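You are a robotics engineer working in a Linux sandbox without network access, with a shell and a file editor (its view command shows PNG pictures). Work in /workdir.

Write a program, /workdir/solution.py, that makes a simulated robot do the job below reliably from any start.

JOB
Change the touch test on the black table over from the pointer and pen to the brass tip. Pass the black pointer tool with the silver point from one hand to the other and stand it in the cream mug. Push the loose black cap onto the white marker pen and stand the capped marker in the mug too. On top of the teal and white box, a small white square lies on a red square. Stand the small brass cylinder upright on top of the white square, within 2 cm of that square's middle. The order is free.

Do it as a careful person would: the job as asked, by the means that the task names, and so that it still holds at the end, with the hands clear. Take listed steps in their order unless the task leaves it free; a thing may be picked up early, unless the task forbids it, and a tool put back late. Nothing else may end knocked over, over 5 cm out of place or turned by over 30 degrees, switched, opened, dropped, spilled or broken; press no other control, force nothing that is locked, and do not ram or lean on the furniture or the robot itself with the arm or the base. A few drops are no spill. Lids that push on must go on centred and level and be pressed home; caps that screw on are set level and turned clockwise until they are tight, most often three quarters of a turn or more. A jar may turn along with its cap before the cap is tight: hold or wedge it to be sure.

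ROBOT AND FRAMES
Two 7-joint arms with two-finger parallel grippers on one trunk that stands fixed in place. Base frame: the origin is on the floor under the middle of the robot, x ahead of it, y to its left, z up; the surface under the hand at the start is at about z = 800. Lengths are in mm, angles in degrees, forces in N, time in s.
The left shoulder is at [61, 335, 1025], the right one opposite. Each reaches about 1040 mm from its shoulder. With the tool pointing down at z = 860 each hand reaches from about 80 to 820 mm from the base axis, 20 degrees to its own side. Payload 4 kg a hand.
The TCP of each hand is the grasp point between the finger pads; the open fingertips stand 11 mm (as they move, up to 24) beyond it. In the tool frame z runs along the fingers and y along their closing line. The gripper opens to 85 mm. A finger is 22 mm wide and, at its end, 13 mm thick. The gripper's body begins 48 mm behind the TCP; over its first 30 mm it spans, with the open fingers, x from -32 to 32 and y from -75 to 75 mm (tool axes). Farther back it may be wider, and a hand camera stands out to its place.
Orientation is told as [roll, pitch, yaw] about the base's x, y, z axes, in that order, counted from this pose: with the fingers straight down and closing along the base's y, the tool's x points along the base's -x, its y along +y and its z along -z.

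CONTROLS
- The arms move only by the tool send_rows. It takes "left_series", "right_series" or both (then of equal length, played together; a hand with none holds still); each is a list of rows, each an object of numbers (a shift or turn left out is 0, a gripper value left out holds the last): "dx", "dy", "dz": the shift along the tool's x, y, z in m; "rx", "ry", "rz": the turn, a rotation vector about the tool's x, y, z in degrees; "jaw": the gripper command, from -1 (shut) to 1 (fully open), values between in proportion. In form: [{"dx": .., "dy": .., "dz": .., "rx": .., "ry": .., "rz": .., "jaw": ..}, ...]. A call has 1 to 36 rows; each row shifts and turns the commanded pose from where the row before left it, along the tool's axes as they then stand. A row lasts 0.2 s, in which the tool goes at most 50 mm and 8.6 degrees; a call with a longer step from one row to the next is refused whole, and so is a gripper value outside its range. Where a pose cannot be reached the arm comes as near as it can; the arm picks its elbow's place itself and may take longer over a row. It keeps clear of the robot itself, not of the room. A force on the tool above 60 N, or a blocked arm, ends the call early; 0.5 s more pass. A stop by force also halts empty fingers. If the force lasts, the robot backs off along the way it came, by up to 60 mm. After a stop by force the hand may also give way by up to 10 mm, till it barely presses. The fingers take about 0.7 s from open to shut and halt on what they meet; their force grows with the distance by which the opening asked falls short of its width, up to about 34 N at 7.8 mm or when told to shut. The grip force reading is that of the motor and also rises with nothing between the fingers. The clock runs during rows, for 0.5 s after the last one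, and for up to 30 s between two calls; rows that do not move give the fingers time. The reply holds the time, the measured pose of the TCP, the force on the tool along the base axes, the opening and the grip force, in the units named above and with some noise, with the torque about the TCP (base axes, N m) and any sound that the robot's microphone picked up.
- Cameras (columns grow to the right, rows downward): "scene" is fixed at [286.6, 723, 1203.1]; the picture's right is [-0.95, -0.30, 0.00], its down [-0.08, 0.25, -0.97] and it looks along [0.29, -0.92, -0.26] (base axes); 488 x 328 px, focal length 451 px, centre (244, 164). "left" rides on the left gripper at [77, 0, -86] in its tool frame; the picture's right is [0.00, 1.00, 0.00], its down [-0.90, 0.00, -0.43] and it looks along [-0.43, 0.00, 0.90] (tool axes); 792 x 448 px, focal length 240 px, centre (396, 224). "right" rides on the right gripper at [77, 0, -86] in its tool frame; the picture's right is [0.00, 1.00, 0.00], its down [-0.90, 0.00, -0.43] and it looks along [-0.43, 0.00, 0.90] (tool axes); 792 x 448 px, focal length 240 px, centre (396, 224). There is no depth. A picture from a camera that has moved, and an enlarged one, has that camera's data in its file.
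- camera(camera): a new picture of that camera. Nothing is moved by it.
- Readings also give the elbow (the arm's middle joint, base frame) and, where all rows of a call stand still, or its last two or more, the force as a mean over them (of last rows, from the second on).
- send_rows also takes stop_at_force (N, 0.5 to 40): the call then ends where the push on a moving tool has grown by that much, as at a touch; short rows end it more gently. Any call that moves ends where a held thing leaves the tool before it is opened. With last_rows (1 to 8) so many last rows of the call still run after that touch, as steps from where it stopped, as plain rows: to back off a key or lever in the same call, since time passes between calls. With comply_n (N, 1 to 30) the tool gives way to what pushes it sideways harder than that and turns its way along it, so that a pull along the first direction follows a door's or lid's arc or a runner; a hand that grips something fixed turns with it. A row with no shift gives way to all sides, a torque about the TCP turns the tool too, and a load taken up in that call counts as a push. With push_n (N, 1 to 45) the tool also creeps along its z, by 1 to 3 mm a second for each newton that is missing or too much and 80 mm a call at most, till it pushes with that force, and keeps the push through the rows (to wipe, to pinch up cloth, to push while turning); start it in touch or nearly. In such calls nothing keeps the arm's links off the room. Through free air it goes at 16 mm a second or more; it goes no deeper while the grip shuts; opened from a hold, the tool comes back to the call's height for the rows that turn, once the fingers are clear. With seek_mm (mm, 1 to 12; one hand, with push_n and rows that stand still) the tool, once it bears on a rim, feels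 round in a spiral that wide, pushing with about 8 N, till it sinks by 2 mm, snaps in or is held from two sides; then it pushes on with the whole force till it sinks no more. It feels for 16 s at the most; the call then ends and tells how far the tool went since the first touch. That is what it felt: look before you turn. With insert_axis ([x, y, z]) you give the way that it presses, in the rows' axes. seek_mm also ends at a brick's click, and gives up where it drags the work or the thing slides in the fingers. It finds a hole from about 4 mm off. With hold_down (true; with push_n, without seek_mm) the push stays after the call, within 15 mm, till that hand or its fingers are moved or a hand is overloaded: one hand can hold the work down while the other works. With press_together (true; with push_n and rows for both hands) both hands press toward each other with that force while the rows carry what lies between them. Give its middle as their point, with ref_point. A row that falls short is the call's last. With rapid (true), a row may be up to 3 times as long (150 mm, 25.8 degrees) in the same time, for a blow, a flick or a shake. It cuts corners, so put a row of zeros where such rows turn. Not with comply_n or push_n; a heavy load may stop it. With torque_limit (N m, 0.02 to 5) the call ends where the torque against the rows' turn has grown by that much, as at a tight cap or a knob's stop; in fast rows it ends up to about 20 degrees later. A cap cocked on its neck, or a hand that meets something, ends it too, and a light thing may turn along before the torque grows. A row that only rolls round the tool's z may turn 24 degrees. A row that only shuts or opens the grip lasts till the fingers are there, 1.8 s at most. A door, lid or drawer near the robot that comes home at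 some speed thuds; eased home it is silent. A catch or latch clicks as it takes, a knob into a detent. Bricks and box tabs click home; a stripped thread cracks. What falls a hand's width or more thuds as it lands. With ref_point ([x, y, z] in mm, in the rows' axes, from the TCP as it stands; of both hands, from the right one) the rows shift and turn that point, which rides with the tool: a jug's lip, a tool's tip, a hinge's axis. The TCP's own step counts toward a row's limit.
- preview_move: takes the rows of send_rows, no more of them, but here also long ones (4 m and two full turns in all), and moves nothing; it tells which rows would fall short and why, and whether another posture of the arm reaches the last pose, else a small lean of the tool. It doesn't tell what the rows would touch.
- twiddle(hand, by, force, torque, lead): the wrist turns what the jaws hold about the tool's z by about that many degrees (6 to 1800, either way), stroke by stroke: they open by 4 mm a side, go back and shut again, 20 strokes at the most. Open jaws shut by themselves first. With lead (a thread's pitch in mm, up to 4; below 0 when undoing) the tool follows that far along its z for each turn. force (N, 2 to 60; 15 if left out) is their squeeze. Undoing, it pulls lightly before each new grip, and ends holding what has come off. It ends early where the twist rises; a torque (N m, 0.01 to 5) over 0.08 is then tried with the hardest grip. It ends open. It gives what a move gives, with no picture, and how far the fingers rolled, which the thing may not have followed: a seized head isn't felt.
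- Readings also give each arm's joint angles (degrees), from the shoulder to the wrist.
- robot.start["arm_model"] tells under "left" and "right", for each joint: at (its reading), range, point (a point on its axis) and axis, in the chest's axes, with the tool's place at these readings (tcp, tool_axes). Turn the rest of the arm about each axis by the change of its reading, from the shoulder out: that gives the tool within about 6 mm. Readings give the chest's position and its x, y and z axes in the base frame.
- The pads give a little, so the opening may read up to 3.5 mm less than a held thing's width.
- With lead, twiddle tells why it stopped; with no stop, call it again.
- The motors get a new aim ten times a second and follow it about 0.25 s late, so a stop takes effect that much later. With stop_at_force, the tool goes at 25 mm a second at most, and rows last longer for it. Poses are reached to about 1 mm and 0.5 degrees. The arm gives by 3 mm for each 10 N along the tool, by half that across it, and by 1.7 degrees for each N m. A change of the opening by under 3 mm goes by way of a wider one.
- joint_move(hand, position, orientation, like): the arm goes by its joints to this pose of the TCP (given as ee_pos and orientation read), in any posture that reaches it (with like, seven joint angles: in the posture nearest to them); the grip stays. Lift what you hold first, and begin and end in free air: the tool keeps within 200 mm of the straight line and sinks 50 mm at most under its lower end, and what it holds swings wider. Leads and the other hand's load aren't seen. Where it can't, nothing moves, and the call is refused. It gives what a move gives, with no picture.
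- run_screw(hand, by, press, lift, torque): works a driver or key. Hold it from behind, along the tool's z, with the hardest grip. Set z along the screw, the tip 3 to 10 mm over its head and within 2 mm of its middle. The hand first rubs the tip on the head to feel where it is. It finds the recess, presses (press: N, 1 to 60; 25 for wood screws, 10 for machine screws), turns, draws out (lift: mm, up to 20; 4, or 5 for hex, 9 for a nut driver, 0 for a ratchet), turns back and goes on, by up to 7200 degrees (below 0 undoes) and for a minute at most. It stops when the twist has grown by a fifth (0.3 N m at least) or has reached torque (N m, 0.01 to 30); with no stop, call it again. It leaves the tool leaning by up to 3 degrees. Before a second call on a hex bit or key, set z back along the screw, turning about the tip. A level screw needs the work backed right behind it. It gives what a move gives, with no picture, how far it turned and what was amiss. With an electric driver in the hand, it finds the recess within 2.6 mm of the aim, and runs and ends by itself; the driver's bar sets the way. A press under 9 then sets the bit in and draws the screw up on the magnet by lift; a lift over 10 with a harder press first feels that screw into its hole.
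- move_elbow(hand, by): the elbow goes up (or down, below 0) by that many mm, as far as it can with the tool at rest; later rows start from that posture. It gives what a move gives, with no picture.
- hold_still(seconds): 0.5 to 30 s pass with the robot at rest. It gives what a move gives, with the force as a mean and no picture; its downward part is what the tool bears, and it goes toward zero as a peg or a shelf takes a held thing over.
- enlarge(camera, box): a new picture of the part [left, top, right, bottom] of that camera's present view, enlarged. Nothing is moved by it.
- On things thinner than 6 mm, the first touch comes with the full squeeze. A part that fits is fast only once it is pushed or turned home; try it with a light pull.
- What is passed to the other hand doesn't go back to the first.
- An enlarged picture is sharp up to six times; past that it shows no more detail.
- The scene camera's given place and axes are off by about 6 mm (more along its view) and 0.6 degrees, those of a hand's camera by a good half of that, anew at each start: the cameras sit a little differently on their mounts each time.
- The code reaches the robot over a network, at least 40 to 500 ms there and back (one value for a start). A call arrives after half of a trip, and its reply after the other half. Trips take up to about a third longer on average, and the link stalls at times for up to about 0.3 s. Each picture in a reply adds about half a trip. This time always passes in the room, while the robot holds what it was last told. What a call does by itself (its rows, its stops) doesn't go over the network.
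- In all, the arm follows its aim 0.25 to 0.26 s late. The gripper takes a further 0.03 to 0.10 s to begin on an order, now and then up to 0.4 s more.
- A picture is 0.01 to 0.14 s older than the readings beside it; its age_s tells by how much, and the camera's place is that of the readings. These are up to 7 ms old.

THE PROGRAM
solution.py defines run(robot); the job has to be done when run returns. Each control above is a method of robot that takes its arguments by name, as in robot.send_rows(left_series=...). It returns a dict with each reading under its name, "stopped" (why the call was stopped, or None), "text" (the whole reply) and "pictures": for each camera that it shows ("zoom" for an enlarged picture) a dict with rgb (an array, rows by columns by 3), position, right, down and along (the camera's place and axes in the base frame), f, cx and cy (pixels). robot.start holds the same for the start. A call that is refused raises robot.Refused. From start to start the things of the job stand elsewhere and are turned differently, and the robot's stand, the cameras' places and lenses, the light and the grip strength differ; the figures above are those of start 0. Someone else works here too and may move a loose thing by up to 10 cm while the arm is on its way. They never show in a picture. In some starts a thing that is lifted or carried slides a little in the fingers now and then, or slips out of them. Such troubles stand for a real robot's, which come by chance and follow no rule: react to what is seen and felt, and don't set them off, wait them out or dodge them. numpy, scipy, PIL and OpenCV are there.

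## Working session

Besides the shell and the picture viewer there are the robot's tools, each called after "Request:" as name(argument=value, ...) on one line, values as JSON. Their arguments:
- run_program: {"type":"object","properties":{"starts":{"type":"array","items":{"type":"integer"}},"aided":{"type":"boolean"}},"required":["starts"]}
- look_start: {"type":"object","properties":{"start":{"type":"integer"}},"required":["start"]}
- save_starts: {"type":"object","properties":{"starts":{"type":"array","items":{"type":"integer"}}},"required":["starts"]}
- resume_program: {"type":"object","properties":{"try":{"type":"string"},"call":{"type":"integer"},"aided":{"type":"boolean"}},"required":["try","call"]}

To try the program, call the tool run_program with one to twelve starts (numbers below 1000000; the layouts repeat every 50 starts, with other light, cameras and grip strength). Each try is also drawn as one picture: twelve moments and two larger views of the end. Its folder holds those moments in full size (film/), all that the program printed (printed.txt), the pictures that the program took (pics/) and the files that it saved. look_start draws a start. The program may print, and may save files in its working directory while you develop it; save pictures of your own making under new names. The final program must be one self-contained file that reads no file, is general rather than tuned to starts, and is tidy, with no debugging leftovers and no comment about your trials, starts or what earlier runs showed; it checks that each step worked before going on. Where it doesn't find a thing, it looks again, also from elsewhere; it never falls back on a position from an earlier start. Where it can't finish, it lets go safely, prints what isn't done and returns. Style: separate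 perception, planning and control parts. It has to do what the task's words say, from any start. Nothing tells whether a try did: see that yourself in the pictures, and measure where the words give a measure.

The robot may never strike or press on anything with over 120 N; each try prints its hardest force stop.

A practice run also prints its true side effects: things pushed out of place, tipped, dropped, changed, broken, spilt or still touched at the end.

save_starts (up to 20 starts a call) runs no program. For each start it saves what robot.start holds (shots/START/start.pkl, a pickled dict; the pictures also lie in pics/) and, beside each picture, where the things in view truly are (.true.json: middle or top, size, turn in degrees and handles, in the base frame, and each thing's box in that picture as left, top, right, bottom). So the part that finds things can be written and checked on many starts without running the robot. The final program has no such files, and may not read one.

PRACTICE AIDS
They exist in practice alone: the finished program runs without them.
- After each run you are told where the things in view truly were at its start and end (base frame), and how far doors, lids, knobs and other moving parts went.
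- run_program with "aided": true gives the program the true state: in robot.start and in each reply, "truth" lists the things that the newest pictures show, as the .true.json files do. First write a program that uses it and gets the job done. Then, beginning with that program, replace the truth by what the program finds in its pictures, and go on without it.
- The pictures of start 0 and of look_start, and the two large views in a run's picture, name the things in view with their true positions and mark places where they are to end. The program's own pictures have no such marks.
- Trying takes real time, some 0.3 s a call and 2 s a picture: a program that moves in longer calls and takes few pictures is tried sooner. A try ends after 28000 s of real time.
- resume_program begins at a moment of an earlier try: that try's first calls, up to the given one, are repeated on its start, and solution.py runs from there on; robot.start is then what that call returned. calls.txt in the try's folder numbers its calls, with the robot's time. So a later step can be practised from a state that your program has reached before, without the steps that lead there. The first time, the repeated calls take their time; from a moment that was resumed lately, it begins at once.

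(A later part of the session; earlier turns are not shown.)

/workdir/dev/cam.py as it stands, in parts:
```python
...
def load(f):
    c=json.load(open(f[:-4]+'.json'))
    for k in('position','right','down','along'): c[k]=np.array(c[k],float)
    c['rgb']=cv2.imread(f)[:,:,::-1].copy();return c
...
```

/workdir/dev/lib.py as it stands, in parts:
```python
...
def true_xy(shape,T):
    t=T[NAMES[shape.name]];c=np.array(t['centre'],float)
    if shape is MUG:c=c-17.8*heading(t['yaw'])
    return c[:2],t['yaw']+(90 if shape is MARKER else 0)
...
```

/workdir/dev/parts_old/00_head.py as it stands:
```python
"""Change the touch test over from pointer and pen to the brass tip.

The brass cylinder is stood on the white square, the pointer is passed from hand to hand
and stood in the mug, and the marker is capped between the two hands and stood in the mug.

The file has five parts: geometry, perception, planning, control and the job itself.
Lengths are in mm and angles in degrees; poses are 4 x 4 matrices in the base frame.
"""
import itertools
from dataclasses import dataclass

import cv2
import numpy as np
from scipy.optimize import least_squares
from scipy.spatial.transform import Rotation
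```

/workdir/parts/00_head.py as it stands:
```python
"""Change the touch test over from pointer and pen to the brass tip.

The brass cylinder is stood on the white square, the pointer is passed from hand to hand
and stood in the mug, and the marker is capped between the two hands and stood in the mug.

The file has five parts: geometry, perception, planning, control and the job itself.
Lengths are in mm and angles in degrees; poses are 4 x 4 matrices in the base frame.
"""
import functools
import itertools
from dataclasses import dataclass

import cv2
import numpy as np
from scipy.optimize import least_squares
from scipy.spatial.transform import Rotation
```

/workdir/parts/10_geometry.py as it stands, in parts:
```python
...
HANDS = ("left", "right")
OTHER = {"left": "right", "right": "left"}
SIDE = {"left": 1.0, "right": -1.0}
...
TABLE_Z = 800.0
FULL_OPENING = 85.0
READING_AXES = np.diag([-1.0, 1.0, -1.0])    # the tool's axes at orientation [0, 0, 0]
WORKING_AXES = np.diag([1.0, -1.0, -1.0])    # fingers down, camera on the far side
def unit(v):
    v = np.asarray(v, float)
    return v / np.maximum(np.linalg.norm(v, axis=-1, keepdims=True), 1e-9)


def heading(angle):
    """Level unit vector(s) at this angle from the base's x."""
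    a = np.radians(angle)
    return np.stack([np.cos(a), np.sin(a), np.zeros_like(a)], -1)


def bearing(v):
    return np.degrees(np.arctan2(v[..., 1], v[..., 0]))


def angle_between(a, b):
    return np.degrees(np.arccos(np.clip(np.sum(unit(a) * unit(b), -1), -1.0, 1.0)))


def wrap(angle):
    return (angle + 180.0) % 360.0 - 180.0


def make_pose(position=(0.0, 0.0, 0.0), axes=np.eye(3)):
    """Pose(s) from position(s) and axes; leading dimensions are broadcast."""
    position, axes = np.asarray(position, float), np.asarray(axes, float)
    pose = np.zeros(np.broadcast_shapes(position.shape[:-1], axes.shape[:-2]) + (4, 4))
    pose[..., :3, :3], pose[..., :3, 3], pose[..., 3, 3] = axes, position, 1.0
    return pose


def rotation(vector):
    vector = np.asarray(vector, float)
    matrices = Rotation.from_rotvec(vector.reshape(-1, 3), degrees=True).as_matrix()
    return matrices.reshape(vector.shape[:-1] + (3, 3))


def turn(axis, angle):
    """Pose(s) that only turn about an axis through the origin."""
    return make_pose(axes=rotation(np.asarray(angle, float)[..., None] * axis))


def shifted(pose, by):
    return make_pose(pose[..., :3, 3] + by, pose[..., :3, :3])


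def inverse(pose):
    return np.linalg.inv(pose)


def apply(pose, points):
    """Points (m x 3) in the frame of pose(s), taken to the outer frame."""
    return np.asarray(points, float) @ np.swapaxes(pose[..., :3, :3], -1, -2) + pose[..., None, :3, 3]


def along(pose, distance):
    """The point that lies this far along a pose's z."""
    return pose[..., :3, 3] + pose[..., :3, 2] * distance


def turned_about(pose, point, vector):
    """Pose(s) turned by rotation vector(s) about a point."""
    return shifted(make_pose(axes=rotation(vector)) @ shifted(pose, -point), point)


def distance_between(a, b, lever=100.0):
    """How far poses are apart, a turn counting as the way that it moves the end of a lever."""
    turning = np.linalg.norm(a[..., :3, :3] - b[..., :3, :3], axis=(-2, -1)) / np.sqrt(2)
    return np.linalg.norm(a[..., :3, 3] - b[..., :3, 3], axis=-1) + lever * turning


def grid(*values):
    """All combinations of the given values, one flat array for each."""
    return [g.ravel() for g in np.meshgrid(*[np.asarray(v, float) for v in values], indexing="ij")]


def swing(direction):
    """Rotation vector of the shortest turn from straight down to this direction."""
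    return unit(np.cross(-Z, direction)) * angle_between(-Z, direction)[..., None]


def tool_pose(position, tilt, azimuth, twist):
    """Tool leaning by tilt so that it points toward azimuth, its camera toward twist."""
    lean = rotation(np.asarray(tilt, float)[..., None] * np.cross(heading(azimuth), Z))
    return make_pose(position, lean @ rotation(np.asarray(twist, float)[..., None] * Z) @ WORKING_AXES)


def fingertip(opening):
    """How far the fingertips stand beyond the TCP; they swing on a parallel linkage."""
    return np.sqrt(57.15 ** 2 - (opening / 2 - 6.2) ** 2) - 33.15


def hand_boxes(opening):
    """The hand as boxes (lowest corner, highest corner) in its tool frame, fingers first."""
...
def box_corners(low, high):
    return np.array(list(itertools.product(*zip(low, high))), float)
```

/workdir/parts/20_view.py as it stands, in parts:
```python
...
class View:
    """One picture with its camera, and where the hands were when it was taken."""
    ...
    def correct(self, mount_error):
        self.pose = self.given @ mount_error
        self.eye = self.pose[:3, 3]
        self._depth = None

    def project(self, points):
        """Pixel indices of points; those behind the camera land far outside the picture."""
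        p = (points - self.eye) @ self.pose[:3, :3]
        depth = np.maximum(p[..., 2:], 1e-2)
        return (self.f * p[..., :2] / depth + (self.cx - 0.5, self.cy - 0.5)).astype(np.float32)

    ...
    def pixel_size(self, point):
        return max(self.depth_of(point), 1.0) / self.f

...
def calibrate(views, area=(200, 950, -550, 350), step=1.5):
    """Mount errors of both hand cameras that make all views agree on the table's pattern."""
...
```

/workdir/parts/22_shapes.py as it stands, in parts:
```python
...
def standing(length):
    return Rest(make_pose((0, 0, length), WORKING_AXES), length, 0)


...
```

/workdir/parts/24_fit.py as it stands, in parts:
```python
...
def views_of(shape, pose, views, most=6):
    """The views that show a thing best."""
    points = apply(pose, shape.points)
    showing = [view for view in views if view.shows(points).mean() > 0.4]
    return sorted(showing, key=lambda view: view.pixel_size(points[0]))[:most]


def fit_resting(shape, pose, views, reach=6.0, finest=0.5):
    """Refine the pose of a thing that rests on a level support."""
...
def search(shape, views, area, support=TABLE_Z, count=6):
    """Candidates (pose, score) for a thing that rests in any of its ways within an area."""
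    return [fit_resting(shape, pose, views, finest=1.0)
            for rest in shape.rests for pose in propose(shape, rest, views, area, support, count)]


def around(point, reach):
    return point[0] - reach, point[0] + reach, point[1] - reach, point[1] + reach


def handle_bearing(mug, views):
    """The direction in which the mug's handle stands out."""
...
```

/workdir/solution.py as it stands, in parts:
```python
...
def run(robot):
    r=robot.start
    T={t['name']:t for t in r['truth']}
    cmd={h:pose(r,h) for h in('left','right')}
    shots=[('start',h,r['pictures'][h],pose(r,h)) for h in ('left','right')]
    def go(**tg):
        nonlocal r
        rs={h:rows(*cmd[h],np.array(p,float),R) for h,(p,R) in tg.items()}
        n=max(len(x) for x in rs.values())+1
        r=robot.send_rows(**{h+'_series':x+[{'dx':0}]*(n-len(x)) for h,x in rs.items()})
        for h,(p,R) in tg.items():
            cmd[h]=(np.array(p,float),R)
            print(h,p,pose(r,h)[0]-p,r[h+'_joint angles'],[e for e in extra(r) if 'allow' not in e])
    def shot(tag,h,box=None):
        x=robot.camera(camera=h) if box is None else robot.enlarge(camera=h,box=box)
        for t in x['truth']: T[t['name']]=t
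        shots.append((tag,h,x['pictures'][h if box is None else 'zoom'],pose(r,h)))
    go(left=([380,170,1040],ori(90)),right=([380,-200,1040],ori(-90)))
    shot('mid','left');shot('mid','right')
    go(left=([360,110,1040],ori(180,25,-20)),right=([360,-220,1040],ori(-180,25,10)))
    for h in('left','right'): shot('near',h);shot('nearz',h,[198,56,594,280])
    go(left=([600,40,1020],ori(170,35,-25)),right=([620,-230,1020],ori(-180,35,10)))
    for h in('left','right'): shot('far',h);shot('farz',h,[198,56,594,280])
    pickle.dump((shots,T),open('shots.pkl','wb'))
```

```bash
cd /workdir; cat > parts/30_space.py <<'E'
# ======================================================================================
# Planning
# ======================================================================================

# --- what an arm can reach -------------------------------------------------------------

SHOULDER = {hand: np.array([61.0, 335.0 * SIDE[hand], 1025.0]) for hand in HANDS}
UPPER_ARM, FOREARM, WRIST_TO_TCP = 420.8, 314.5, 309.5


def elbow_and_wrist(hand, tools):
    """Where elbow and wrist are at these tool poses, with the elbow up."""
    wrist = along(tools, -WRIST_TO_TCP)
    span = np.linalg.norm(wrist - SHOULDER[hand], axis=-1, keepdims=True)
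    out = (wrist - SHOULDER[hand]) / span
    ahead = np.clip((UPPER_ARM ** 2 - FOREARM ** 2 + span ** 2) / (2 * span), 0, UPPER_ARM)
    return SHOULDER[hand] + ahead * out + np.sqrt(UPPER_ARM ** 2 - ahead ** 2) * unit(Z - out * out[..., 2:]), wrist


def twist_of(hand, tools):
    """The twist of tool poses, counted through the range that the wrist can turn."""
    upright = np.swapaxes(rotation(swing(tools[..., :3, 2])), -1, -2) @ tools[..., :3, :3]
    middle = -20.0 * SIDE[hand]
    return wrap(bearing(upright[..., :3, 0]) - middle) + middle


def strain(hand, tools, slack=1.0):
    """A cost that grows toward the arm's limits and is infinite beyond them."""
    elbow, wrist = elbow_and_wrist(hand, tools)
    reach, forearm, pointing = wrist - SHOULDER[hand], unit(wrist - elbow), tools[..., :3, 2]
    span = np.linalg.norm(reach, axis=-1)
    elbow_axis = unit(np.cross(-Z, reach))
    hinge = np.cross(pointing, forearm)
    backward = np.maximum(-np.sum(hinge * elbow_axis, -1), 0.0)
    roll = angle_between(hinge + (backward[..., None] + 0.3) * elbow_axis, tools[..., :3, 1])
    ahead = np.sum((elbow - SHOULDER[hand]) * unit(reach * (1, 1, 0)), -1)
    shares = np.stack([(span - 600) / 122, (420 - span) / 140, (angle_between(forearm, pointing) - 80) / 33,
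                       (roll - 50) / 95, (np.abs(twist_of(hand, tools) + 20 * SIDE[hand]) - 70) / 85,
                       (120 - ahead) / 170, (np.abs(bearing(reach)) - 50) / 50, backward / 0.9,
                       (angle_between(-Z, pointing) - 55) / 50])
    return np.where(shares.max(0) < slack, np.sum(np.maximum(shares, 0) ** 2, 0), np.inf)


# --- obstacles -------------------------------------------------------------------------

class Solid:
    """An obstacle about a pose: a box with these half sizes or, given a bore, a tube along z."""

    def __init__(self, pose, half, bore=None, margin=0.0):
        self.pose, self.half, self.bore, self.margin = pose, np.array(half, float), bore, margin

    def distance(self, points):
        x, y, z = np.moveaxis(np.abs((points - self.pose[:3, 3]) @ self.pose[:3, :3]), -1, 0)
        if self.bore is None:
            gaps = [x - self.half[0], y - self.half[1], z - self.half[2]]
        else:
            radius = np.hypot(x, y)
            gaps = [np.maximum(radius - self.half[0], self.bore - radius), z - self.half[2]]
        outside = np.sqrt(sum(np.maximum(gap, 0) ** 2 for gap in gaps))
        return outside + np.minimum(functools.reduce(np.maximum, gaps), 0) - self.margin


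def block(pose, low, high, margin=0.0):
    low, high = np.array(low, float), np.array(high, float)
    return Solid(pose @ make_pose((low + high) / 2), (high - low) / 2, margin=margin)


def rod(start, end, radius, bore=-np.inf, margin=0.0):
    start, end = np.array(start, float), np.array(end, float)
    pose = make_pose((start + end) / 2, rotation(swing(end - start)))
    return Solid(pose, (radius, radius, np.linalg.norm(end - start) / 2), bore, margin)


def thing_solids(shape, pose, margin=3.0):
    return [rod(along(pose, z0), along(pose, z1), radius, margin=margin) for z0, z1, radius in shape.solids]


def mug_solids(mug, handle):
    outward = make_pose(mug[:3, 3]) @ turn(Z, handle)
    return [rod(mug[:3, 3], along(mug, MUG.length), MUG.radius, MUG_BORE, 3.0),
            block(outward, (38, -7, -80), (78, 7, -12), 4.0)]


def rig_solids(box):
    """The box and the rig that is built round it, measured from the middle of the box's top."""
    rods = [((32, -8, 347), (32, -8, 800), 45),                  # hanging camera
            ((-15, 65, 440), (-15, 65, 600), 80),                # lamp head
            ((5, 211, -80), (5, 211, 45), 45),                   # lamp foot and arms
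            ((5, 211, 35), (-92, 353, 315), 25), ((-92, 353, 315), (-35, 159, 484), 25),
            ((55, -2, 505), (233, -94, 130), 20),                # the camera's lead
            ((233, -94, 130), (251, -57, 29), 12), ((251, -57, 29), (169, 79, -76), 12),
            ((377, 23, -80), (377, 23, 20), 135),                # cable coils
            ((367, -487, -80), (367, -487, 31), 130)]
    blocks = [((-111, -165, -80), (111, 165, 0)),                # the box itself
              ((137, -97, -80), (500, 200, -68)),                # the lead's loop on the table
              ((184, -540, -80), (300, -430, -10)),              # the coil's plug
              ((-350, -1200, -80), (400, -780, 120))]            # control panel and tray
    return ([rod(*apply(box, (start, end)), radius, margin=5.0) for start, end, radius in rods]
            + [block(box, low, high, 4.0) for low, high in blocks])


@dataclass
class Load:
    """A thing in a hand; grip is its pose in the tool frame."""
    shape: Shape
    grip: np.ndarray


CAMERA_BOXES = np.array([((30, -22, -128), (110, 22, -72)), ((0, -52, -200), (88, 52, -146))], float)


def hand_solids(tool, opening, load=None):
    solids = [block(tool, low, high, 2.0) for low, high in np.vstack([hand_boxes(opening), CAMERA_BOXES])]
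    solids.append(rod(along(tool, -150), along(tool, -WRIST_TO_TCP - 50), 55))
    return solids + (thing_solids(load.shape, tool @ load.grip) if load else [])


@functools.lru_cache(None)
def bare_hand_spheres(opening):
    spheres = [(0, 0, z, 52) for z in np.arange(-150, -320, -40)]
    for low, high in np.vstack([hand_boxes(opening), CAMERA_BOXES]):
        radius = np.min(high - low) / 2
        counts = np.ceil((high - low - 2 * radius) / (1.4 * radius)).astype(int) + 1
        centres = zip(*grid(*map(np.linspace, low + radius, high - radius, counts)))
        spare = 0.0 if high[2] > 0 else 3.0
        spheres += [(*c, radius + spare) for c in centres] + [(*c, spare) for c in box_corners(low, high)]
    return np.array(spheres, float)


def hand_spheres(opening, load=None):
    """The hand and what it holds as spheres (x, y, z, radius) in the tool frame."""
    spheres = bare_hand_spheres(round(opening))
    if load is None:
        return spheres
    beads = [(*along(load.grip, z), radius) for z0, z1, radius in load.shape.solids
             for z in np.linspace(z0 + 0.7 * radius, z1 - 0.7 * radius, int((z1 - z0) / radius) + 1)]
    return np.vstack([spheres, beads])


def table_gap(tools, spheres):
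    return np.min(tools[..., 2, :3] @ spheres[:, :3].T - spheres[:, 3], -1) + tools[..., 2, 3] - TABLE_Z


def clearance(tools, spheres, solids, hand=None, far=40.0):
    """The least gap between the spheres at each tool pose and the solids; with a hand, its arm counts too."""
    centres, radii = apply(tools, spheres[:, :3]), spheres[:, 3]
    if hand:
        elbow, wrist = elbow_and_wrist(hand, tools)
        forearm = np.stack([wrist + share * (elbow - wrist) for share in (0.25, 0.5, 0.75, 1.0)], -2)
        centres, radii = np.concatenate([centres, forearm], -2), np.append(radii, [55, 60, 60, 60])
    gaps = np.full(centres.shape[:-1], far)
    for solid in solids:
        near = solid.distance(tools[..., :3, 3]) < (650 if hand else 450)
        if near.any():
            gaps[near] = np.minimum(gaps[near], solid.distance(centres[near]) - radii)
    return gaps.min(-1)


def crowding(gap, comfort=20.0):
    """A cost that grows as a gap closes and is infinite once it has."""
    return np.where(gap > 0, 1.5 * np.maximum(1 - gap / comfort, 0) ** 2, np.inf)


class Scene:
    """What is known of where the things rest and what the hands hold."""

    def __init__(self):
        self.poses = {}        # resting things
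        self.loads = {}        # by hand
        self.last_seen = {}    # a point for each thing that has gone astray
        self.handle = 0.0

    def holder(self, shape):
        return next((hand for hand, load in self.loads.items() if load.shape is shape), None)

    def solids(self, without=None):
        solids = []
        for shape, pose in self.poses.items():
            if shape is BOX:
                solids += rig_solids(pose)
            elif shape is MUG:
                solids += mug_solids(pose, self.handle)
            elif shape is WHITE_SQUARE:
                solids.append(block(pose, (-20, -20, -17), (20, 20, 0), 3.0))
            elif shape is not without:
                solids += thing_solids(shape, pose)
        return solids


E
cat > parts/32_plans.py <<'E'
# --- ways through free air -------------------------------------------------------------

HOME = {hand: tool_pose((430, 290 * SIDE[hand], 980), 35, -45 * SIDE[hand], -35 * SIDE[hand]) for hand in HANDS}


def glide(hand, waypoints, step=35.0, turn_step=8.0):
    """Closely spaced poses through the waypoints, along which lean and twist change evenly."""
    poses = [waypoints[0]]
    for ends in map(np.array, zip(waypoints, waypoints[1:])):
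        state = np.column_stack([ends[:, :3, 3], swing(ends[:, :3, 2]), twist_of(hand, ends)])
        change = state[1] - state[0]
        turning = np.linalg.norm(change[3:6]) + abs(change[6])
        count = int(max(np.linalg.norm(change[:3]) / step, turning / turn_step)) + 1
        states = state[0] + np.linspace(0, 1, count + 1)[1:, None] * change
        poses.extend(make_pose(states[:, :3], rotation(states[:, 3:6]) @ rotation(states[:, 6:] * Z) @ WORKING_AXES))
    return np.array(poses)


def routes(hand, start, goal, spheres, solids):
    """Lists of waypoints that lead clear from start to goal, the best first."""
    def raised(pose, z):
        return shifted(pose, max(z - pose[2, 3], 0) * Z)

    options = [[start, goal]]
    for z in (930, 990, 1050, 1110):
        up, over = raised(start, z), raised(goal, z)
        options += [[start, up, over, goal], [start, up, raised(HOME[hand], z), over, goal],
                    [start, up, make_pose(over[:3, 3], up[:3, :3]), over, goal],
                    [start, up, make_pose(up[:3, 3], over[:3, :3]), over, goal]]
    costs = []
    for waypoints in options:
        poses = glide(hand, waypoints, 15.0, 4.0)
        gaps = np.minimum(clearance(poses, spheres, solids, hand), table_gap(poses, spheres) + 5)
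        gaps = gaps + max(1 - gaps[0], 0) * (distance_between(poses, start) < 40)
        awkward = np.minimum(strain(hand, poses, slack=1.08), 20).max()
        costs.append(len(poses) / 80 + crowding(gaps.min(), 30) + crowding(gaps, 40).mean() + awkward / 4)
    return [options[k] for k in np.argsort(costs) if np.isfinite(costs[k])]


# --- choosing where a hand goes --------------------------------------------------------

@dataclass
class Plan:
    """A hand pauses at hover and then works at tool; grip is that of a thing which it is to take."""
    hand: str
    cost: float
    hover: np.ndarray
    tool: np.ndarray
    opening: float = None
    grip: np.ndarray = None
    partner: "Plan" = None


def best_first(costs, further, batch=250, most=3000):
    """(index, cost) in about rising order; the further, dearer cost is worked out batch by batch."""
    order = np.argsort(costs)[:min(np.isfinite(costs).sum(), most)]
    for start in range(0, len(order), batch):
        indices = order[start:start + batch]
        totals = costs[indices] + further(indices)
        yield from ((indices[k], totals[k]) for k in np.argsort(totals) if np.isfinite(totals[k]))


def backed_off(tools, distance):
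    """Tool poses drawn back halfway between their own axis and straight up."""
    return shifted(tools, distance * unit(Z - tools[..., :3, 2]))


def rolls_of(shape):
    return np.arange(0, 360, 90 if shape is POINTER else 15)


def grasps(shape, stations, slants, depths, favourite, sides=(0, 180)):
    """Tool poses in a thing's frame with their costs.

    The pads meet the axis at a station, a depth behind the fingertips; the tool is slanted
    against the axis, and its camera is toward the back end (side 0) or the front end (180).
    """
    station, slant, depth, side, roll = grid(stations, slants, depths, sides, rolls_of(shape))
    frames = (turn(Z, roll) @ make_pose(np.outer(station, Z)) @ turn(Y, slant) @ turn(Z, side)
              @ make_pose(np.outer(depth - fingertip(2 * shape.radius), Z)))
    costs = ((station - favourite[0]) / 20) ** 2 + ((slant - favourite[1]) / 35) ** 2 + (max(depths) - depth) / 12
    return frames, costs


def from_either_end(shape, choices):
    frames, costs = choices
    return np.concatenate([frames, shape.reversal @ frames]), np.tile(costs, 2)


LOW = (-2, 0, 2, 4, 6.5, 9)
ANY_SLANT = (20, 30, 40, 50, 60, 75, 90, 105, 120, 130, 140, 150, 160)
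POINTER_MIDDLE = grasps(POINTER, (48, 56), (75, 90, 105, 120), LOW, (56, 90))
POINTER_BUTT = grasps(POINTER, (12,), (30, 40, 50, 60), (-1, 1, 3, 6, 9), (12, 45), sides=(0,))
POINTER_ANYHOW = grasps(POINTER, (25, 40, 52), ANY_SLANT, LOW, (42, 90))
MARKER_MIDDLE = grasps(MARKER, (30, 45, 60), (60, 75, 90, 105, 120), LOW, (55, 90))
MARKER_ANYHOW = grasps(MARKER, (30, 55, 80), ANY_SLANT, LOW, (55, 90))
CAP_END = grasps(CAP, (10,), (15, 25, 35, 45, 55), LOW + (12,), (10, 35), sides=(0,))
CAP_ANYHOW = grasps(CAP, (12, 21, 30), ANY_SLANT, LOW, (15, 60))
CAPPED_END = from_either_end(CAPPED, grasps(CAPPED, (16,), (30, 40, 50, 60), LOW, (16, 45), sides=(0,)))
CAPPED_ANYHOW = grasps(CAPPED, (50, 71, 92), ANY_SLANT, LOW, (71, 90))
BRASS_END = from_either_end(BRASS, grasps(BRASS, (15,), (30, 40, 50, 60), LOW + (12,), (15, 42), sides=(0,)))
BRASS_ANYHOW = grasps(BRASS, (12, 20, 28), ANY_SLANT, LOW, (20, 90))


def pick_plans(scene, hand, now, shape, choices, skews=(0,)):
    """Ways to pick up a resting thing. Closing askew, the fingers turn a lying thing into line."""
    pose, width = scene.poses[shape], 2 * shape.radius
    frames, costs = choices
    usable = np.flatnonzero(table_gap(pose @ frames, hand_spheres(width)) > 1.5)
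    index, skew, spare = grid(usable, skews, (14, 26) if len(skews) == 1 else (26, 56))
    frames, openings = frames[index.astype(int)], width + spare
    tools = turned_about(pose @ frames, along(pose @ frames, fingertip(width) - 8), np.outer(skew, Z))
    hovers = backed_off(tools, 70)
    costs = (costs[index.astype(int)] + (skew / 30) ** 2 + 0.4 * (spare < 20) + 0.1 * (spare > 30)
             + np.maximum(strain(hand, tools), strain(hand, hovers)) + distance_between(hovers, now) / 1500)
    solids, itself = scene.solids(without=shape), thing_solids(shape, pose, margin=1.5)

    def further(indices):
        extra = np.zeros(len(indices))
        for opening in np.unique(openings[indices]):
            group = openings[indices] == opening
            way = np.stack([backed_off(tools[indices[group]], distance) for distance in (0, 20, 45, 70)])
            spheres = hand_spheres(opening)
            extra[group] = (crowding(clearance(way, spheres, solids, hand).min(0))
                            + crowding(clearance(way[:2], spheres, itself).min(0), 4.0))
        return extra

    for k, cost in best_first(costs, further):
        yield Plan(hand, cost, hovers[k], tools[k], openings[k], inverse(frames[k]))


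def put_plans(scene, hand, now, load, goals, costs, rise):
    """Ways to lower a held thing by rise to one of the goal poses and to draw the hand back."""
    width = 2 * load.shape.radius
    tools = goals @ inverse(load.grip)
    hovers = shifted(tools, rise * Z)
    loaded, opened = hand_spheres(width, load), hand_spheres(width + 16)
    costs = (costs + np.maximum(strain(hand, tools), strain(hand, hovers)) + distance_between(hovers, now) / 500
             + np.where(table_gap(tools, opened) > 0, 0, np.inf))
    solids = scene.solids()

    def further(indices):
        down = np.stack([shifted(tools[indices], z * Z) for z in np.linspace(10, rise, 2 + int(rise / 30))])
        back = np.stack([backed_off(tools[indices], distance) for distance in (0, 60)])
        return (crowding(clearance(down, loaded, solids, hand).min(0), 10.0)
                + crowding(clearance(back, opened, solids, hand).min(0)))

    for k, cost in best_first(costs, further, batch=120):
        yield Plan(hand, cost, hovers[k], tools[k], width + 16)


def upright_goals(load, feet, leans):
    """Poses that stand a held thing on its free end at each foot with its lean, at all yaws."""
    shape, front_down = load.shape, load.grip[2, 2] > 0
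    index, yaw = grid(range(len(feet)), np.arange(0, 360, 10))
    index = index.astype(int)
    goals = make_pose(feet[index], rotation(leans[index])) @ turn(Z, yaw) @ standing(shape.length).pose
    return (goals if front_down else goals @ shape.reversal), index


def square_goals(scene, load):
    goals, index = upright_goals(load, scene.poses[WHITE_SQUARE][None, :3, 3], np.zeros((1, 3)))
    return goals, np.zeros(len(index))


def mug_goals(scene, load, avoided=()):
    """Poses in the mug that lean toward its wall, away from the spots where the thing was stopped."""
    side, offset, lean = grid(np.arange(0, 360, 30), (4, 10, 16, 22), (0, 4, 8))
    feet = along(scene.poses[MUG], MUG_DEPTH) + heading(side) * offset[:, None]
    costs = (8 - lean) / 20 + sum(2 * (np.linalg.norm((feet - spot)[:, :2], axis=1) < 12) for spot in avoided)
    fits = offset + MUG_DEPTH * np.tan(np.radians(lean)) + load.shape.radius < MUG_BORE - 4
    goals, index = upright_goals(load, feet[fits], (np.cross(Z, heading(side)) * lean[:, None])[fits])
    return goals, costs[fits][index]


def table_goals(scene, hand, load, choices):
    """Poses on free parts of the table from which the hand can take the thing up again in a chosen way."""
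    shape, (frames, prices) = load.shape, choices
    x, y, yaw = grid((440, 500, 560, 620, 680), np.arange(-240, 121, 60), np.arange(0, 360, 15))
    places = make_pose(np.column_stack([x, y, np.full(len(x), TABLE_Z)])) @ turn(Z, yaw)
    rest = shape.rests[-1].pose
    low = table_gap(shifted(rest, TABLE_Z * Z) @ frames, hand_spheres(2 * shape.radius)) > 1.5
    few = np.flatnonzero(low)[np.argsort(prices[low])[:12]]
    again = np.min(strain(hand, (places @ rest)[:, None] @ frames[few]) + prices[few], 1)
    room = crowding(clearance(places, np.array([[0, 0, 20, shape.length / 2]]), scene.solids(), far=70.0), 70)
    goals = (places @ rest)[:, None] @ turn(Z, rolls_of(shape))
    return goals.reshape(-1, 4, 4), np.repeat(again + room, goals.shape[1])


def meeting_plans(scene, holder, load, choices, backs, opening, brought=None):
    """Ways for the other hand, open that wide or bringing a load, to meet a held thing in the air.

    The choices are its tool poses in the thing's frame, and backs the shifts from them to its hover.
    """
    partner, (frames, prices) = OTHER[holder], choices
    width, spheres = 2 * load.shape.radius, hand_spheres(opening)
    near, off = load.grip @ frames, load.grip @ shifted(frames, backs)
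    in_the_way = hand_solids(np.eye(4), width + 16) + hand_solids(make_pose(-30 * Z), width + 16)
    prices = prices + crowding(clearance(np.stack([near, (near + off) / 2, off]), spheres, in_the_way).min(0))
    kept = np.argsort(prices)[:min(np.isfinite(prices).sum(), 32)]

    x, z, tilt, azimuth, twist = grid((440, 500), (950, 1000), np.arange(15, 91, 15),
                                      np.arange(-120, 121, 20), np.arange(-135, 136, 15))
    tools = tool_pose(np.column_stack([x, np.full(len(x), -30.0), z]), tilt, azimuth, twist)
    own = strain(holder, tools) + (z - 950) / 150 + 3 * np.maximum(tools[:, 2, 1] ** 2 - 0.5, 0)
    best = np.argsort(own)[:1500]
    tools, own = tools[best], own[best]
    costs = (own[:, None] + prices[kept] + strain(partner, tools[:, None] @ near[kept])).ravel()
    solids = scene.solids()

    def poses_of(indices):
        tool, choice = tools[indices // len(kept)], kept[indices % len(kept)]
        return tool, tool @ near[choice], tool @ off[choice]

    def further(indices):
        tool, meet, hover = poses_of(indices)
        extra = strain(partner, hover) / 2 + strain(holder, tool @ make_pose(-70 * Z)) / 2
        for hand, poses, body in ((holder, tool, hand_spheres(width, load)), (partner, meet, spheres),
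                                  (partner, hover, hand_spheres(opening, brought))):
            extra += crowding(np.minimum(clearance(poses, body, solids, hand), table_gap(poses, body)) - 10, 30)
        return extra

    for k, cost in best_first(costs, further, batch=120):
        tool, meet, hover = poses_of(k)
        yield Plan(holder, cost, tool, tool, partner=Plan(partner, cost, hover, meet, opening))


def handover_plans(scene, giver, load):
    frames, _ = POINTER_BUTT
    return meeting_plans(scene, giver, load, POINTER_BUTT, -60 * frames[:, :3, 2], 2 * POINTER.radius + 22)


def seated(roll):
    """The cap's pose on the marker."""
    return make_pose(CAPPED.length * Z) @ turn(Z, roll) @ turn(X, 180)


def capping_plans(scene, holder, marker, cap):
    frames = seated(rolls_of(CAP)) @ inverse(cap.grip)
    in_line = np.abs((marker.grip @ frames)[:, 1, 1])    # crossed hands see each other's load from the side
    return meeting_plans(scene, holder, marker, (frames, in_line ** 2), CAP_STANDOFF * Z, 2 * CAP.radius, cap)


CAP_STANDOFF = 45.0


def look_plans(hand, now, point, spheres, solids, screens, facing=None, used=(), steepest=80):
    """Poses from which the hand's camera sees a point past the screens.

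    It should look along facing (either way), if that is given, and not from an eye used before.
    """
    tilt, azimuth, twist, distance = grid(np.arange(5, steepest, 12.5), np.arange(-180, 180, 20),
                                          np.arange(-90, 91, 30), (220, 300, 400))
    tools = tool_pose(np.zeros(3), tilt, azimuth, twist)
    eyes = point - distance[:, None] * tools[:, :3, 2]
    tools = shifted(tools, eyes - tools[:, :3, :3] @ CAMERA_PLACE)
    costs = (strain(hand, tools) + distance / 300 + distance_between(tools, now) / 700
             + crowding(table_gap(tools, spheres) - 30, 40))
    if facing is not None:
        costs += 3 * (1 - np.abs(tools[:, :3, 2] @ facing))
    for eye in used:
        costs += 3 * np.maximum(1 - angle_between(eyes - point, eye - point) / 50, 0)

    def further(indices):
        sight = np.array([(*(CAMERA_PLACE + reach * Z), 8.0) for reach in np.arange(40, 380, 12)])
        hidden = [clearance(tools[k][None], sight[sight[:, 2] - CAMERA_PLACE[2] < distance[k] - 50], screens)[0] < 0
                  for k in indices]
        return crowding(clearance(tools[indices], spheres, solids, hand, 60.0) - 15, 40) + 3.0 * np.array(hidden)

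    for k, cost in best_first(costs, further, batch=80):
        yield Plan(hand, cost, tools[k], tools[k])


E
python3 - <<'E'
p='/workdir/parts/10_geometry.py';s=open(p).read()
s=s.replace("READING_AXES = ","CAMERA_PLACE = np.array([77.0, 0.0, -86.0])  # in the tool frame\nREADING_AXES = ",1)
open(p,'w').write(s)
E
cat > dev/t_plan.py <<'E'
from lib import *
import json
def truth(k):
    T={}
    for f in glob.glob(f'/workdir/shots/{k}/pics/*.true.json'):
        d=json.load(open(f))
        for t in (d if isinstance(d,list) else d.get('things',d)): T[t['name']]=t
    return T
def scene_of(k):
    T=truth(k);s=Scene()
    for sh in(POINTER,MARKER,CAP,BRASS,MUG):
        xy,yaw=true_xy(sh,T)
        s.poses[sh]=make_pose((*xy,800))@turn(Z,yaw)@sh.rests[0].pose
        if sh is MUG:s.handle=yaw
    m=true_xy(MARKER,T)[0]
    s.poses[BOX]=make_pose((m[0]+81,m[1]+353,880))@turn(Z,-1);s.poses[WHITE_SQUARE]=make_pose((m[0]+68,m[1]+326,897))
    return s
def desc(hand,t):
    z=t[:3,2];return f'[{hand[0]} tilt {angle_between(-Z,z):.0f} az {bearing(z):.0f} tw {twist_of(hand,t):.0f} s {strain(hand,t):.1f}]'
def first(g):
    t=time.time();p=next(g,None);return p,time.time()-t
if __name__=='__main__':
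  for k in map(int,sys.argv[1:]):
    s=scene_of(k);out=f'{k}: '
    for sh,ch,sk in((POINTER,POINTER_MIDDLE,(0,)),(POINTER,POINTER_ANYHOW,np.arange(-45,46,15)),(BRASS,BRASS_END,(0,)),(MARKER,MARKER_MIDDLE,(0,)),(CAP,CAP_END,(0,))):
        out+=f'\n   {sh.name[:6]}'
        for h in HANDS:
            p,dt=first(pick_plans(s,h,HOME[h],sh,ch,sk))
            out+=f' {dt:.1f}s '+('none' if p is None else f'{p.cost:.1f} o{p.opening:.0f}'+desc(h,p.tool))
    print(out)
E
cd dev; python3 t_plan.py 0 1 4 11 13 14 24
```

```text
0: 
   pointe 0.0s none 0.0s none
   pointe 0.1s 5.0 o50[l tilt 40 az -59 tw -59 s 0.9] 0.2s 3.2 o50[r tilt 30 az -74 tw 106 s 0.9]
   brass  0.3s 0.6 o51[l tilt 30 az -8 tw -8 s 0.0] 0.2s 0.8 o51[r tilt 30 az 7 tw 7 s 0.0]
   marker 0.2s 1.6 o43[l tilt 21 az -48 tw -94 s 0.0] 0.2s 0.6 o43[r tilt 0 az 59 tw 88 s 0.0]
   cap 0.2s 0.3 o44[l tilt 35 az -45 tw -45 s 0.0] 0.2s 0.4 o44[r tilt 25 az 60 tw 60 s 0.2]
1: 
   pointe 0.0s none 0.0s none
   pointe 0.0s 6.8 o80[l tilt 40 az -27 tw -27 s 1.0] 0.0s none
   brass  0.2s 0.4 o51[l tilt 40 az -31 tw -31 s 0.0] 0.2s 0.3 o51[r tilt 40 az 29 tw 29 s 0.0]
   marker 0.1s 1.4 o43[l tilt 15 az -2 tw -92 s 0.1] 0.2s 0.7 o43[r tilt 0 az 59 tw 88 s 0.1]
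   cap 0.2s 0.3 o44[l tilt 35 az -45 tw -45 s 0.0] 0.2s 0.3 o44[r tilt 25 az 60 tw 60 s 0.1]
4: 
   pointe 0.0s none 0.0s none
   pointe 0.2s 4.3 o50[l tilt 30 az 28 tw 28 s 0.8] 0.1s 3.5 o50[r tilt 40 az 43 tw 43 s 0.6]
   brass  0.2s 0.8 o51[l tilt 40 az 50 tw 50 s 0.4] 0.2s 0.4 o51[r tilt 40 az 50 tw 50 s 0.0]
   marker 0.1s 1.0 o43[l tilt 15 az -92 tw -92 s 0.0] 0.2s 0.6 o43[r tilt 0 az 59 tw 88 s 0.0]
   cap 0.2s 0.3 o44[l tilt 35 az -30 tw -30 s 0.0] 0.2s 0.4 o44[r tilt 25 az 60 tw 60 s 0.2]
11: 
   pointe 0.1s 1.0 o50[l tilt 15 az -72 tw -72 s 0.0] 0.1s 0.6 o50[r tilt 0 az 79 tw 108 s 0.2]
   pointe 0.2s 1.3 o50[l tilt 15 az -72 tw -72 s 0.0] 0.2s 1.0 o50[r tilt 0 az 79 tw 108 s 0.2]
   brass  0.2s 2.8 o51[l tilt 30 az -69 tw -69 s 0.6] 0.4s none
   marker 0.1s 3.6 o31[l tilt 15 az -2 tw -92 s 0.4] 0.2s 3.0 o31[r tilt 15 az -2 tw 88 s 0.0]
   cap 0.2s 0.3 o44[l tilt 35 az -45 tw -45 s 0.0] 0.2s 0.4 o44[r tilt 25 az 60 tw 60 s 0.2]
13: 
   pointe 0.0s none 0.0s none
   pointe 0.1s 3.9 o50[l tilt 30 az -33 tw -33 s 1.0] 0.0s 6.0 o80[r tilt 40 az 12 tw 12 s 1.0]
   brass  0.2s 0.5 o51[l tilt 50 az -27 tw -27 s 0.1] 0.2s 0.3 o51[r tilt 40 az 33 tw 33 s 0.0]
   marker 0.1s 1.4 o43[l tilt 15 az -2 tw -92 s 0.1] 0.2s 0.7 o43[r tilt 0 az 59 tw 88 s 0.1]
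   cap 0.2s 0.3 o44[l tilt 35 az -45 tw -45 s 0.0] 0.2s 0.3 o44[r tilt 25 az 60 tw 60 s 0.1]
14: 
   pointe 0.0s none 0.0s none
   pointe 0.2s 3.6 o50[l tilt 30 az -54 tw -54 s 0.4] 0.2s 3.4 o80[r tilt 30 az 66 tw 66 s 0.8]
   brass  0.2s 0.8 o51[l tilt 30 az 0 tw 0 s 0.5] 0.2s 0.6 o51[r tilt 30 az 15 tw 15 s 0.1]
   marker 0.1s 1.1 o43[l tilt 15 az -92 tw -92 s 0.1] 0.2s 0.5 o43[r tilt 0 az 59 tw 88 s 0.0]
   cap 0.2s 0.3 o44[l tilt 35 az -45 tw -45 s 0.0] 0.2s 0.5 o44[r tilt 15 az 60 tw 60 s 0.0]
24: 
   pointe 0.0s none 0.0s none
   pointe 0.0s 6.7 o80[l tilt 50 az -46 tw -46 s 0.7] 0.1s 5.4 o80[r tilt 40 az 44 tw 44 s 0.8]
   brass  0.2s 0.4 o51[l tilt 40 az -4 tw -4 s 0.0] 0.2s 0.3 o51[r tilt 40 az 26 tw 26 s 0.0]
   marker 0.1s 1.3 o43[l tilt 15 az -92 tw -92 s 0.2] 0.2s 0.5 o43[r tilt 0 az 59 tw 88 s 0.0]
   cap 0.2s 0.3 o44[l tilt 35 az -60 tw -60 s 0.0] 0.2s 0.6 o44[r tilt 15 az 60 tw 60 s 0.1]
```

```bash
cd /workdir; python3 - <<'E'
p='parts/30_space.py';s=open(p).read()
s=s.replace('''            if shape is BOX:
                solids += rig_solids(pose)''','''            if shape is without:
                continue
            if shape is BOX:
                solids += rig_solids(pose)''')
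s=s.replace("            elif shape is not without:\n","            else:\n")
s=s.replace('''@functools.lru_cache(None)''','''def arm_solids(hand, tool, opening, load=None, elbow=None):
    guess, wrist = elbow_and_wrist(hand, tool)
    elbow = guess if elbow is None else elbow
    return hand_solids(tool, opening, load) + [rod(wrist, elbow, 55), rod(elbow, SHOULDER[hand], 55)]


@functools.lru_cache(None)''')
open(p,'w').write(s)

p='parts/32_plans.py';s=open(p).read()
s=s.replace('''(spare > 30)
             + np.maximum''','''(spare > 30)
             + 10 * tools[:, 2, 1] ** 2 + np.maximum''')
s=s.replace('''    tools = goals @ inverse(load.grip)
    hovers = shifted(tools, rise * Z)
    loaded, opened = hand_spheres(width, load), hand_spheres(width + 16)
    costs = (costs + np.maximum(strain(hand, tools), strain(hand, hovers)) + distance_between(hovers, now) / 500
             + np.where(table_gap(tools, opened) > 0, 0, np.inf))
''','''    loaded, opened = hand_spheres(width, load), hand_spheres(width + 16)
    tools = goals @ inverse(load.grip)
    short = np.maximum(-table_gap(tools, hand_spheres(width)), 0)
    tools = shifted(tools, np.outer(short, Z))
    hovers = shifted(tools, rise * Z)
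    costs = (costs + np.maximum(strain(hand, tools), strain(hand, hovers)) + distance_between(hovers, now) / 500
             + np.where(short < 15, short / 3, np.inf))
''')
s=s.replace('''def square_goals(scene, load):''','''def fit_to_stand(hand, shape, choices, foot):
    """The grasps, each with the least strain of standing the thing at foot added to its cost."""
    frames, costs = choices
    goals = make_pose(foot) @ turn(Z, np.arange(0, 360, 15)) @ standing(shape.length).pose
    upended = np.where(frames[:, 2:3, 2:3] > 0, frames, shape.reversal @ frames)
    return frames, costs + strain(hand, goals @ upended[:, None]).min(1)


def square_goals(scene, load):''')
s=s.replace('''    frames, _ = POINTER_BUTT
    return meeting_plans(scene, giver, load, POINTER_BUTT, -60 * frames[:, :3, 2], 2 * POINTER.radius + 22)
''','''    choices = fit_to_stand(OTHER[giver], POINTER, POINTER_BUTT, along(scene.poses[MUG], MUG_DEPTH))
    return meeting_plans(scene, giver, load, choices, -60 * choices[0][:, :3, 2], 2 * POINTER.radius + 22)
''')
s=s.replace('''CAP_STANDOFF = 45.0


''','').replace('''def seated(roll):''','''CAP_STANDOFF = 45.0


def seated(roll):''')
open(p,'w').write(s)
E
cat > parts/40_control.py <<'E'
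# ======================================================================================
# Control
# ======================================================================================

class Trouble(Exception):
    """A step did not go as planned."""


def rows_along(poses):
    steps = inverse(poses[:-1]) @ poses[1:]
    values = np.hstack([steps[:, :3, 3] / 1000, Rotation.from_matrix(steps[:, :3, :3]).as_rotvec(degrees=True)])
    return [dict(zip(("dx", "dy", "dz", "rx", "ry", "rz"), row)) for row in values.tolist()]


def jaw_for(opening):
    return float(np.clip(2 * opening / FULL_OPENING - 1, -1, 1))


class Arms:
    """The two arms and their latest readings."""

    MOST_ROWS = 36
    STILL = {"dx": 0.0}

    def __init__(self, robot):
        self.robot, self.reply = robot, robot.start

    def tool(self, hand):
        turned = Rotation.from_euler("xyz", self.reply[f"{hand}_orientation"], degrees=True).as_matrix()
        return make_pose(self.reply[f"{hand}_ee_pos"], turned @ READING_AXES)

    def opening(self, hand):
        return float(self.reply[f"{hand}_gripper_width"])

    def force(self, hand):
        return np.array(self.reply[f"{hand}_ft_force"], float)

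    def elbow(self, hand):
        return np.array(self.reply[f"{hand}_elbow"], float)

    def heard(self, sound):
        return any(sound in line for line in self.reply["text"].splitlines() if line.startswith("heard"))

    def send(self, series, **options):
        """Play the rows of one or both hands; returns why they were stopped, or None."""
        length = max(map(len, series.values())) + 1
        for start in range(0, length, self.MOST_ROWS):
            part = {f"{hand}_series": (rows + [self.STILL] * (length - len(rows)))[start:start + self.MOST_ROWS]
                    for hand, rows in series.items()}
            self.reply = self.robot.send_rows(**part, **options)
            if self.reply["stopped"]:
                break
        return self.reply["stopped"]

    def rows_to(self, hand, waypoints, step=35.0):
        return rows_along(glide(hand, [self.tool(hand), *waypoints], step))

    def can_follow(self, hand, waypoints):
        poses = glide(hand, [self.tool(hand), *waypoints], 60.0, 15.0)
        poses = poses[np.unique(np.linspace(0, len(poses) - 1, self.MOST_ROWS + 1).round().astype(int))]
        try:
            return "fall short" not in self.robot.preview_move(**{f"{hand}_series": rows_along(poses)})["text"]
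        except self.robot.Refused:
            return False

    def move(self, hand, waypoints, opening=None, step=35.0):
        rows = self.rows_to(hand, waypoints, step)
        if opening is not None:
            rows[0]["jaw"] = jaw_for(opening)
        stopped = self.send({hand: rows})
        if stopped or distance_between(self.tool(hand), waypoints[-1]) > 25:
            raise Trouble(f"the {hand} hand did not get through: {stopped or 'it fell short'}")

    def settle(self, hand, goal):
        """Take out what is left between the hand and its goal."""
        for _ in range(2):
            if distance_between(self.tool(hand), goal, lever=50.0) > 1.2:
                self.move(hand, [goal])

    def feel(self, hand, goal, force):
        """Go slowly and straight to a goal; returns whether something was met on the way."""
        return bool(self.send({hand: self.rows_to(hand, [goal], 5.0)}, stop_at_force=force))

    def nudge(self, hand, by):
        self.send({hand: self.rows_to(hand, [shifted(self.tool(hand), by)]) + [self.STILL]})

    def set_opening(self, hand, opening):
        self.send({hand: [{"jaw": jaw_for(opening)}, self.STILL]})


class Eyes:
    """The two hand cameras."""

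    def __init__(self, arms):
        self.arms = arms
        self.mount_errors = {hand: np.eye(4) for hand in HANDS}

    def view(self, hand, picture):
        view = View(picture, hand, {h: (self.arms.tool(h), self.arms.opening(h)) for h in HANDS})
        view.correct(self.mount_errors[hand])
        return view

    def wide(self, hand):
        self.arms.reply = self.arms.robot.camera(camera=hand)
        return self.view(hand, self.arms.reply["pictures"][hand])

    def close(self, wide, points, margin=15.0):
        """An enlarged view round these points, as a list that is empty if the wide view does not hold them."""
        size = np.array(wide.rgb.shape[1::-1])
        pixels = wide.project(points)
        pixels = pixels[np.all((pixels > 0) & (pixels < size), -1)]
        if len(pixels) < 0.4 * len(points):
            return []
        needed = np.ptp(pixels, axis=0) + 2 * margin / wide.pixel_size(points.mean(0))
        extent = size * np.clip(np.max(needed / size), 1 / 5, 1)
        corner = np.clip((pixels.min(0) + pixels.max(0) - extent) / 2, 0, size - extent)
        box = np.concatenate([corner, corner + extent]).round().astype(int).tolist()
        self.arms.reply = self.arms.robot.enlarge(camera=wide.hand, box=box)
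        return [self.view(wide.hand, self.arms.reply["pictures"]["zoom"])]


E
cat > parts/50_skills.py <<'E'
# --- skills: moving about, keeping track of things, picking, putting and meeting ------

WORK_AREA = (280, 1020, -480, 300)
BOX_AREA = (500, 900, 50, 450)
SURVEY = [{"left": tool_pose((400, 170, 1040), 0, 0, -90), "right": tool_pose((400, -200, 1040), 0, 0, 90)},
          {"left": tool_pose((420, 110, 1020), 20, -20, 0), "right": tool_pose((420, -220, 1020), 20, 10, 0)},
          {"left": tool_pose((600, 40, 1020), 35, -25, -10), "right": tool_pose((620, -230, 1020), 35, 10, 0)}]
LEAST_SCORE = {POINTER: 0.28, MARKER: 0.28, CAPPED: 0.28, CAP: 0.38, BRASS: 0.32, MUG: 0.38,
               BOX: 0.45, RED_SQUARE: 0.28, WHITE_SQUARE: 0.3}
LEAST_HELD_SCORE = 0.2


def outline_points(shape, pose):
    return np.vstack([apply(pose, shape.points), along(pose, shape.length)])


class Skills:
    """Steps that join perception, planning and control; each raises Trouble if it does not work."""

    def __init__(self, robot):
        self.arms = Arms(robot)
        self.eyes = Eyes(self.arms)
        self.scene = Scene()
        self.placed = set()

    # Moving about

    def body(self, hand, opening=0.0):
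        return hand_spheres(max(self.arms.opening(hand), opening), self.scene.loads.get(hand))

    def arm_solids(self, hand):
        return arm_solids(hand, self.arms.tool(hand), self.arms.opening(hand), self.scene.loads.get(hand),
                          self.arms.elbow(hand))

    def travel(self, hand, goal, onward=(), opening=None):
        """Take a hand to a goal from which it can go onward; returns whether there was a way."""
        solids = self.scene.solids() + self.arm_solids(OTHER[hand])
        for waypoints in routes(hand, self.arms.tool(hand), goal, self.body(hand, opening or 0.0), solids)[:3]:
            if self.arms.can_follow(hand, [*waypoints[1:], *onward]):
                try:
                    self.arms.move(hand, waypoints[1:], opening, step=30.0 if hand in self.scene.loads else 45.0)
                finally:
                    self.check_holds()
                return True
        return False

    def go_home(self, hand):
        if distance_between(self.arms.tool(hand), HOME[hand]) > 30 and not self.travel(hand, HOME[hand]):
            raise Trouble(f"the {hand} hand finds no way back")

    def first_that(self, works, plans, most=8):
        """The first plan for which works is true; plans much like one that has failed are passed over."""
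        failed = []
        for plan in plans:
            if all(other.hand != plan.hand or distance_between(other.tool, plan.tool) > 25 for other in failed):
                if works(plan):
                    return plan
                failed.append(plan)
                if len(failed) == most:
                    break
        raise Trouble("no way was found to get there")

    def approach(self, plan):
        opening = None if plan.hand in self.scene.loads else plan.opening
        return self.travel(plan.hand, plan.hover, [plan.tool], opening)

    def back_off(self, hand, distance=60.0):
        self.arms.move(hand, [backed_off(self.arms.tool(hand), distance)], step=20.0)

    def check_holds(self):
        for hand, load in list(self.scene.loads.items()):
            if self.arms.opening(hand) < 4:
                del self.scene.loads[hand]
                self.scene.last_seen[load.shape] = np.append(self.arms.tool(hand)[:2, 3], TABLE_Z)
                raise Trouble(f"the {load.shape.name} slipped out of the {hand} hand")

    # Keeping track of things

    def survey(self):
        """Views of the whole table, with which the cameras are calibrated."""
        views = [self.eyes.view(hand, self.arms.robot.start["pictures"][hand]) for hand in HANDS]
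        for poses in SURVEY:
            if self.arms.send({hand: self.arms.rows_to(hand, [poses[hand]], 45.0) for hand in HANDS}):
                break
            views += [self.eyes.wide(hand) for hand in HANDS]
        self.eyes.mount_errors = calibrate(views)
        return views

    def recognise(self, shape, views, area):
        """Look for a resting thing where it was and within an area; returns whether it was found."""
        scene = self.scene
        if shape is BOX:
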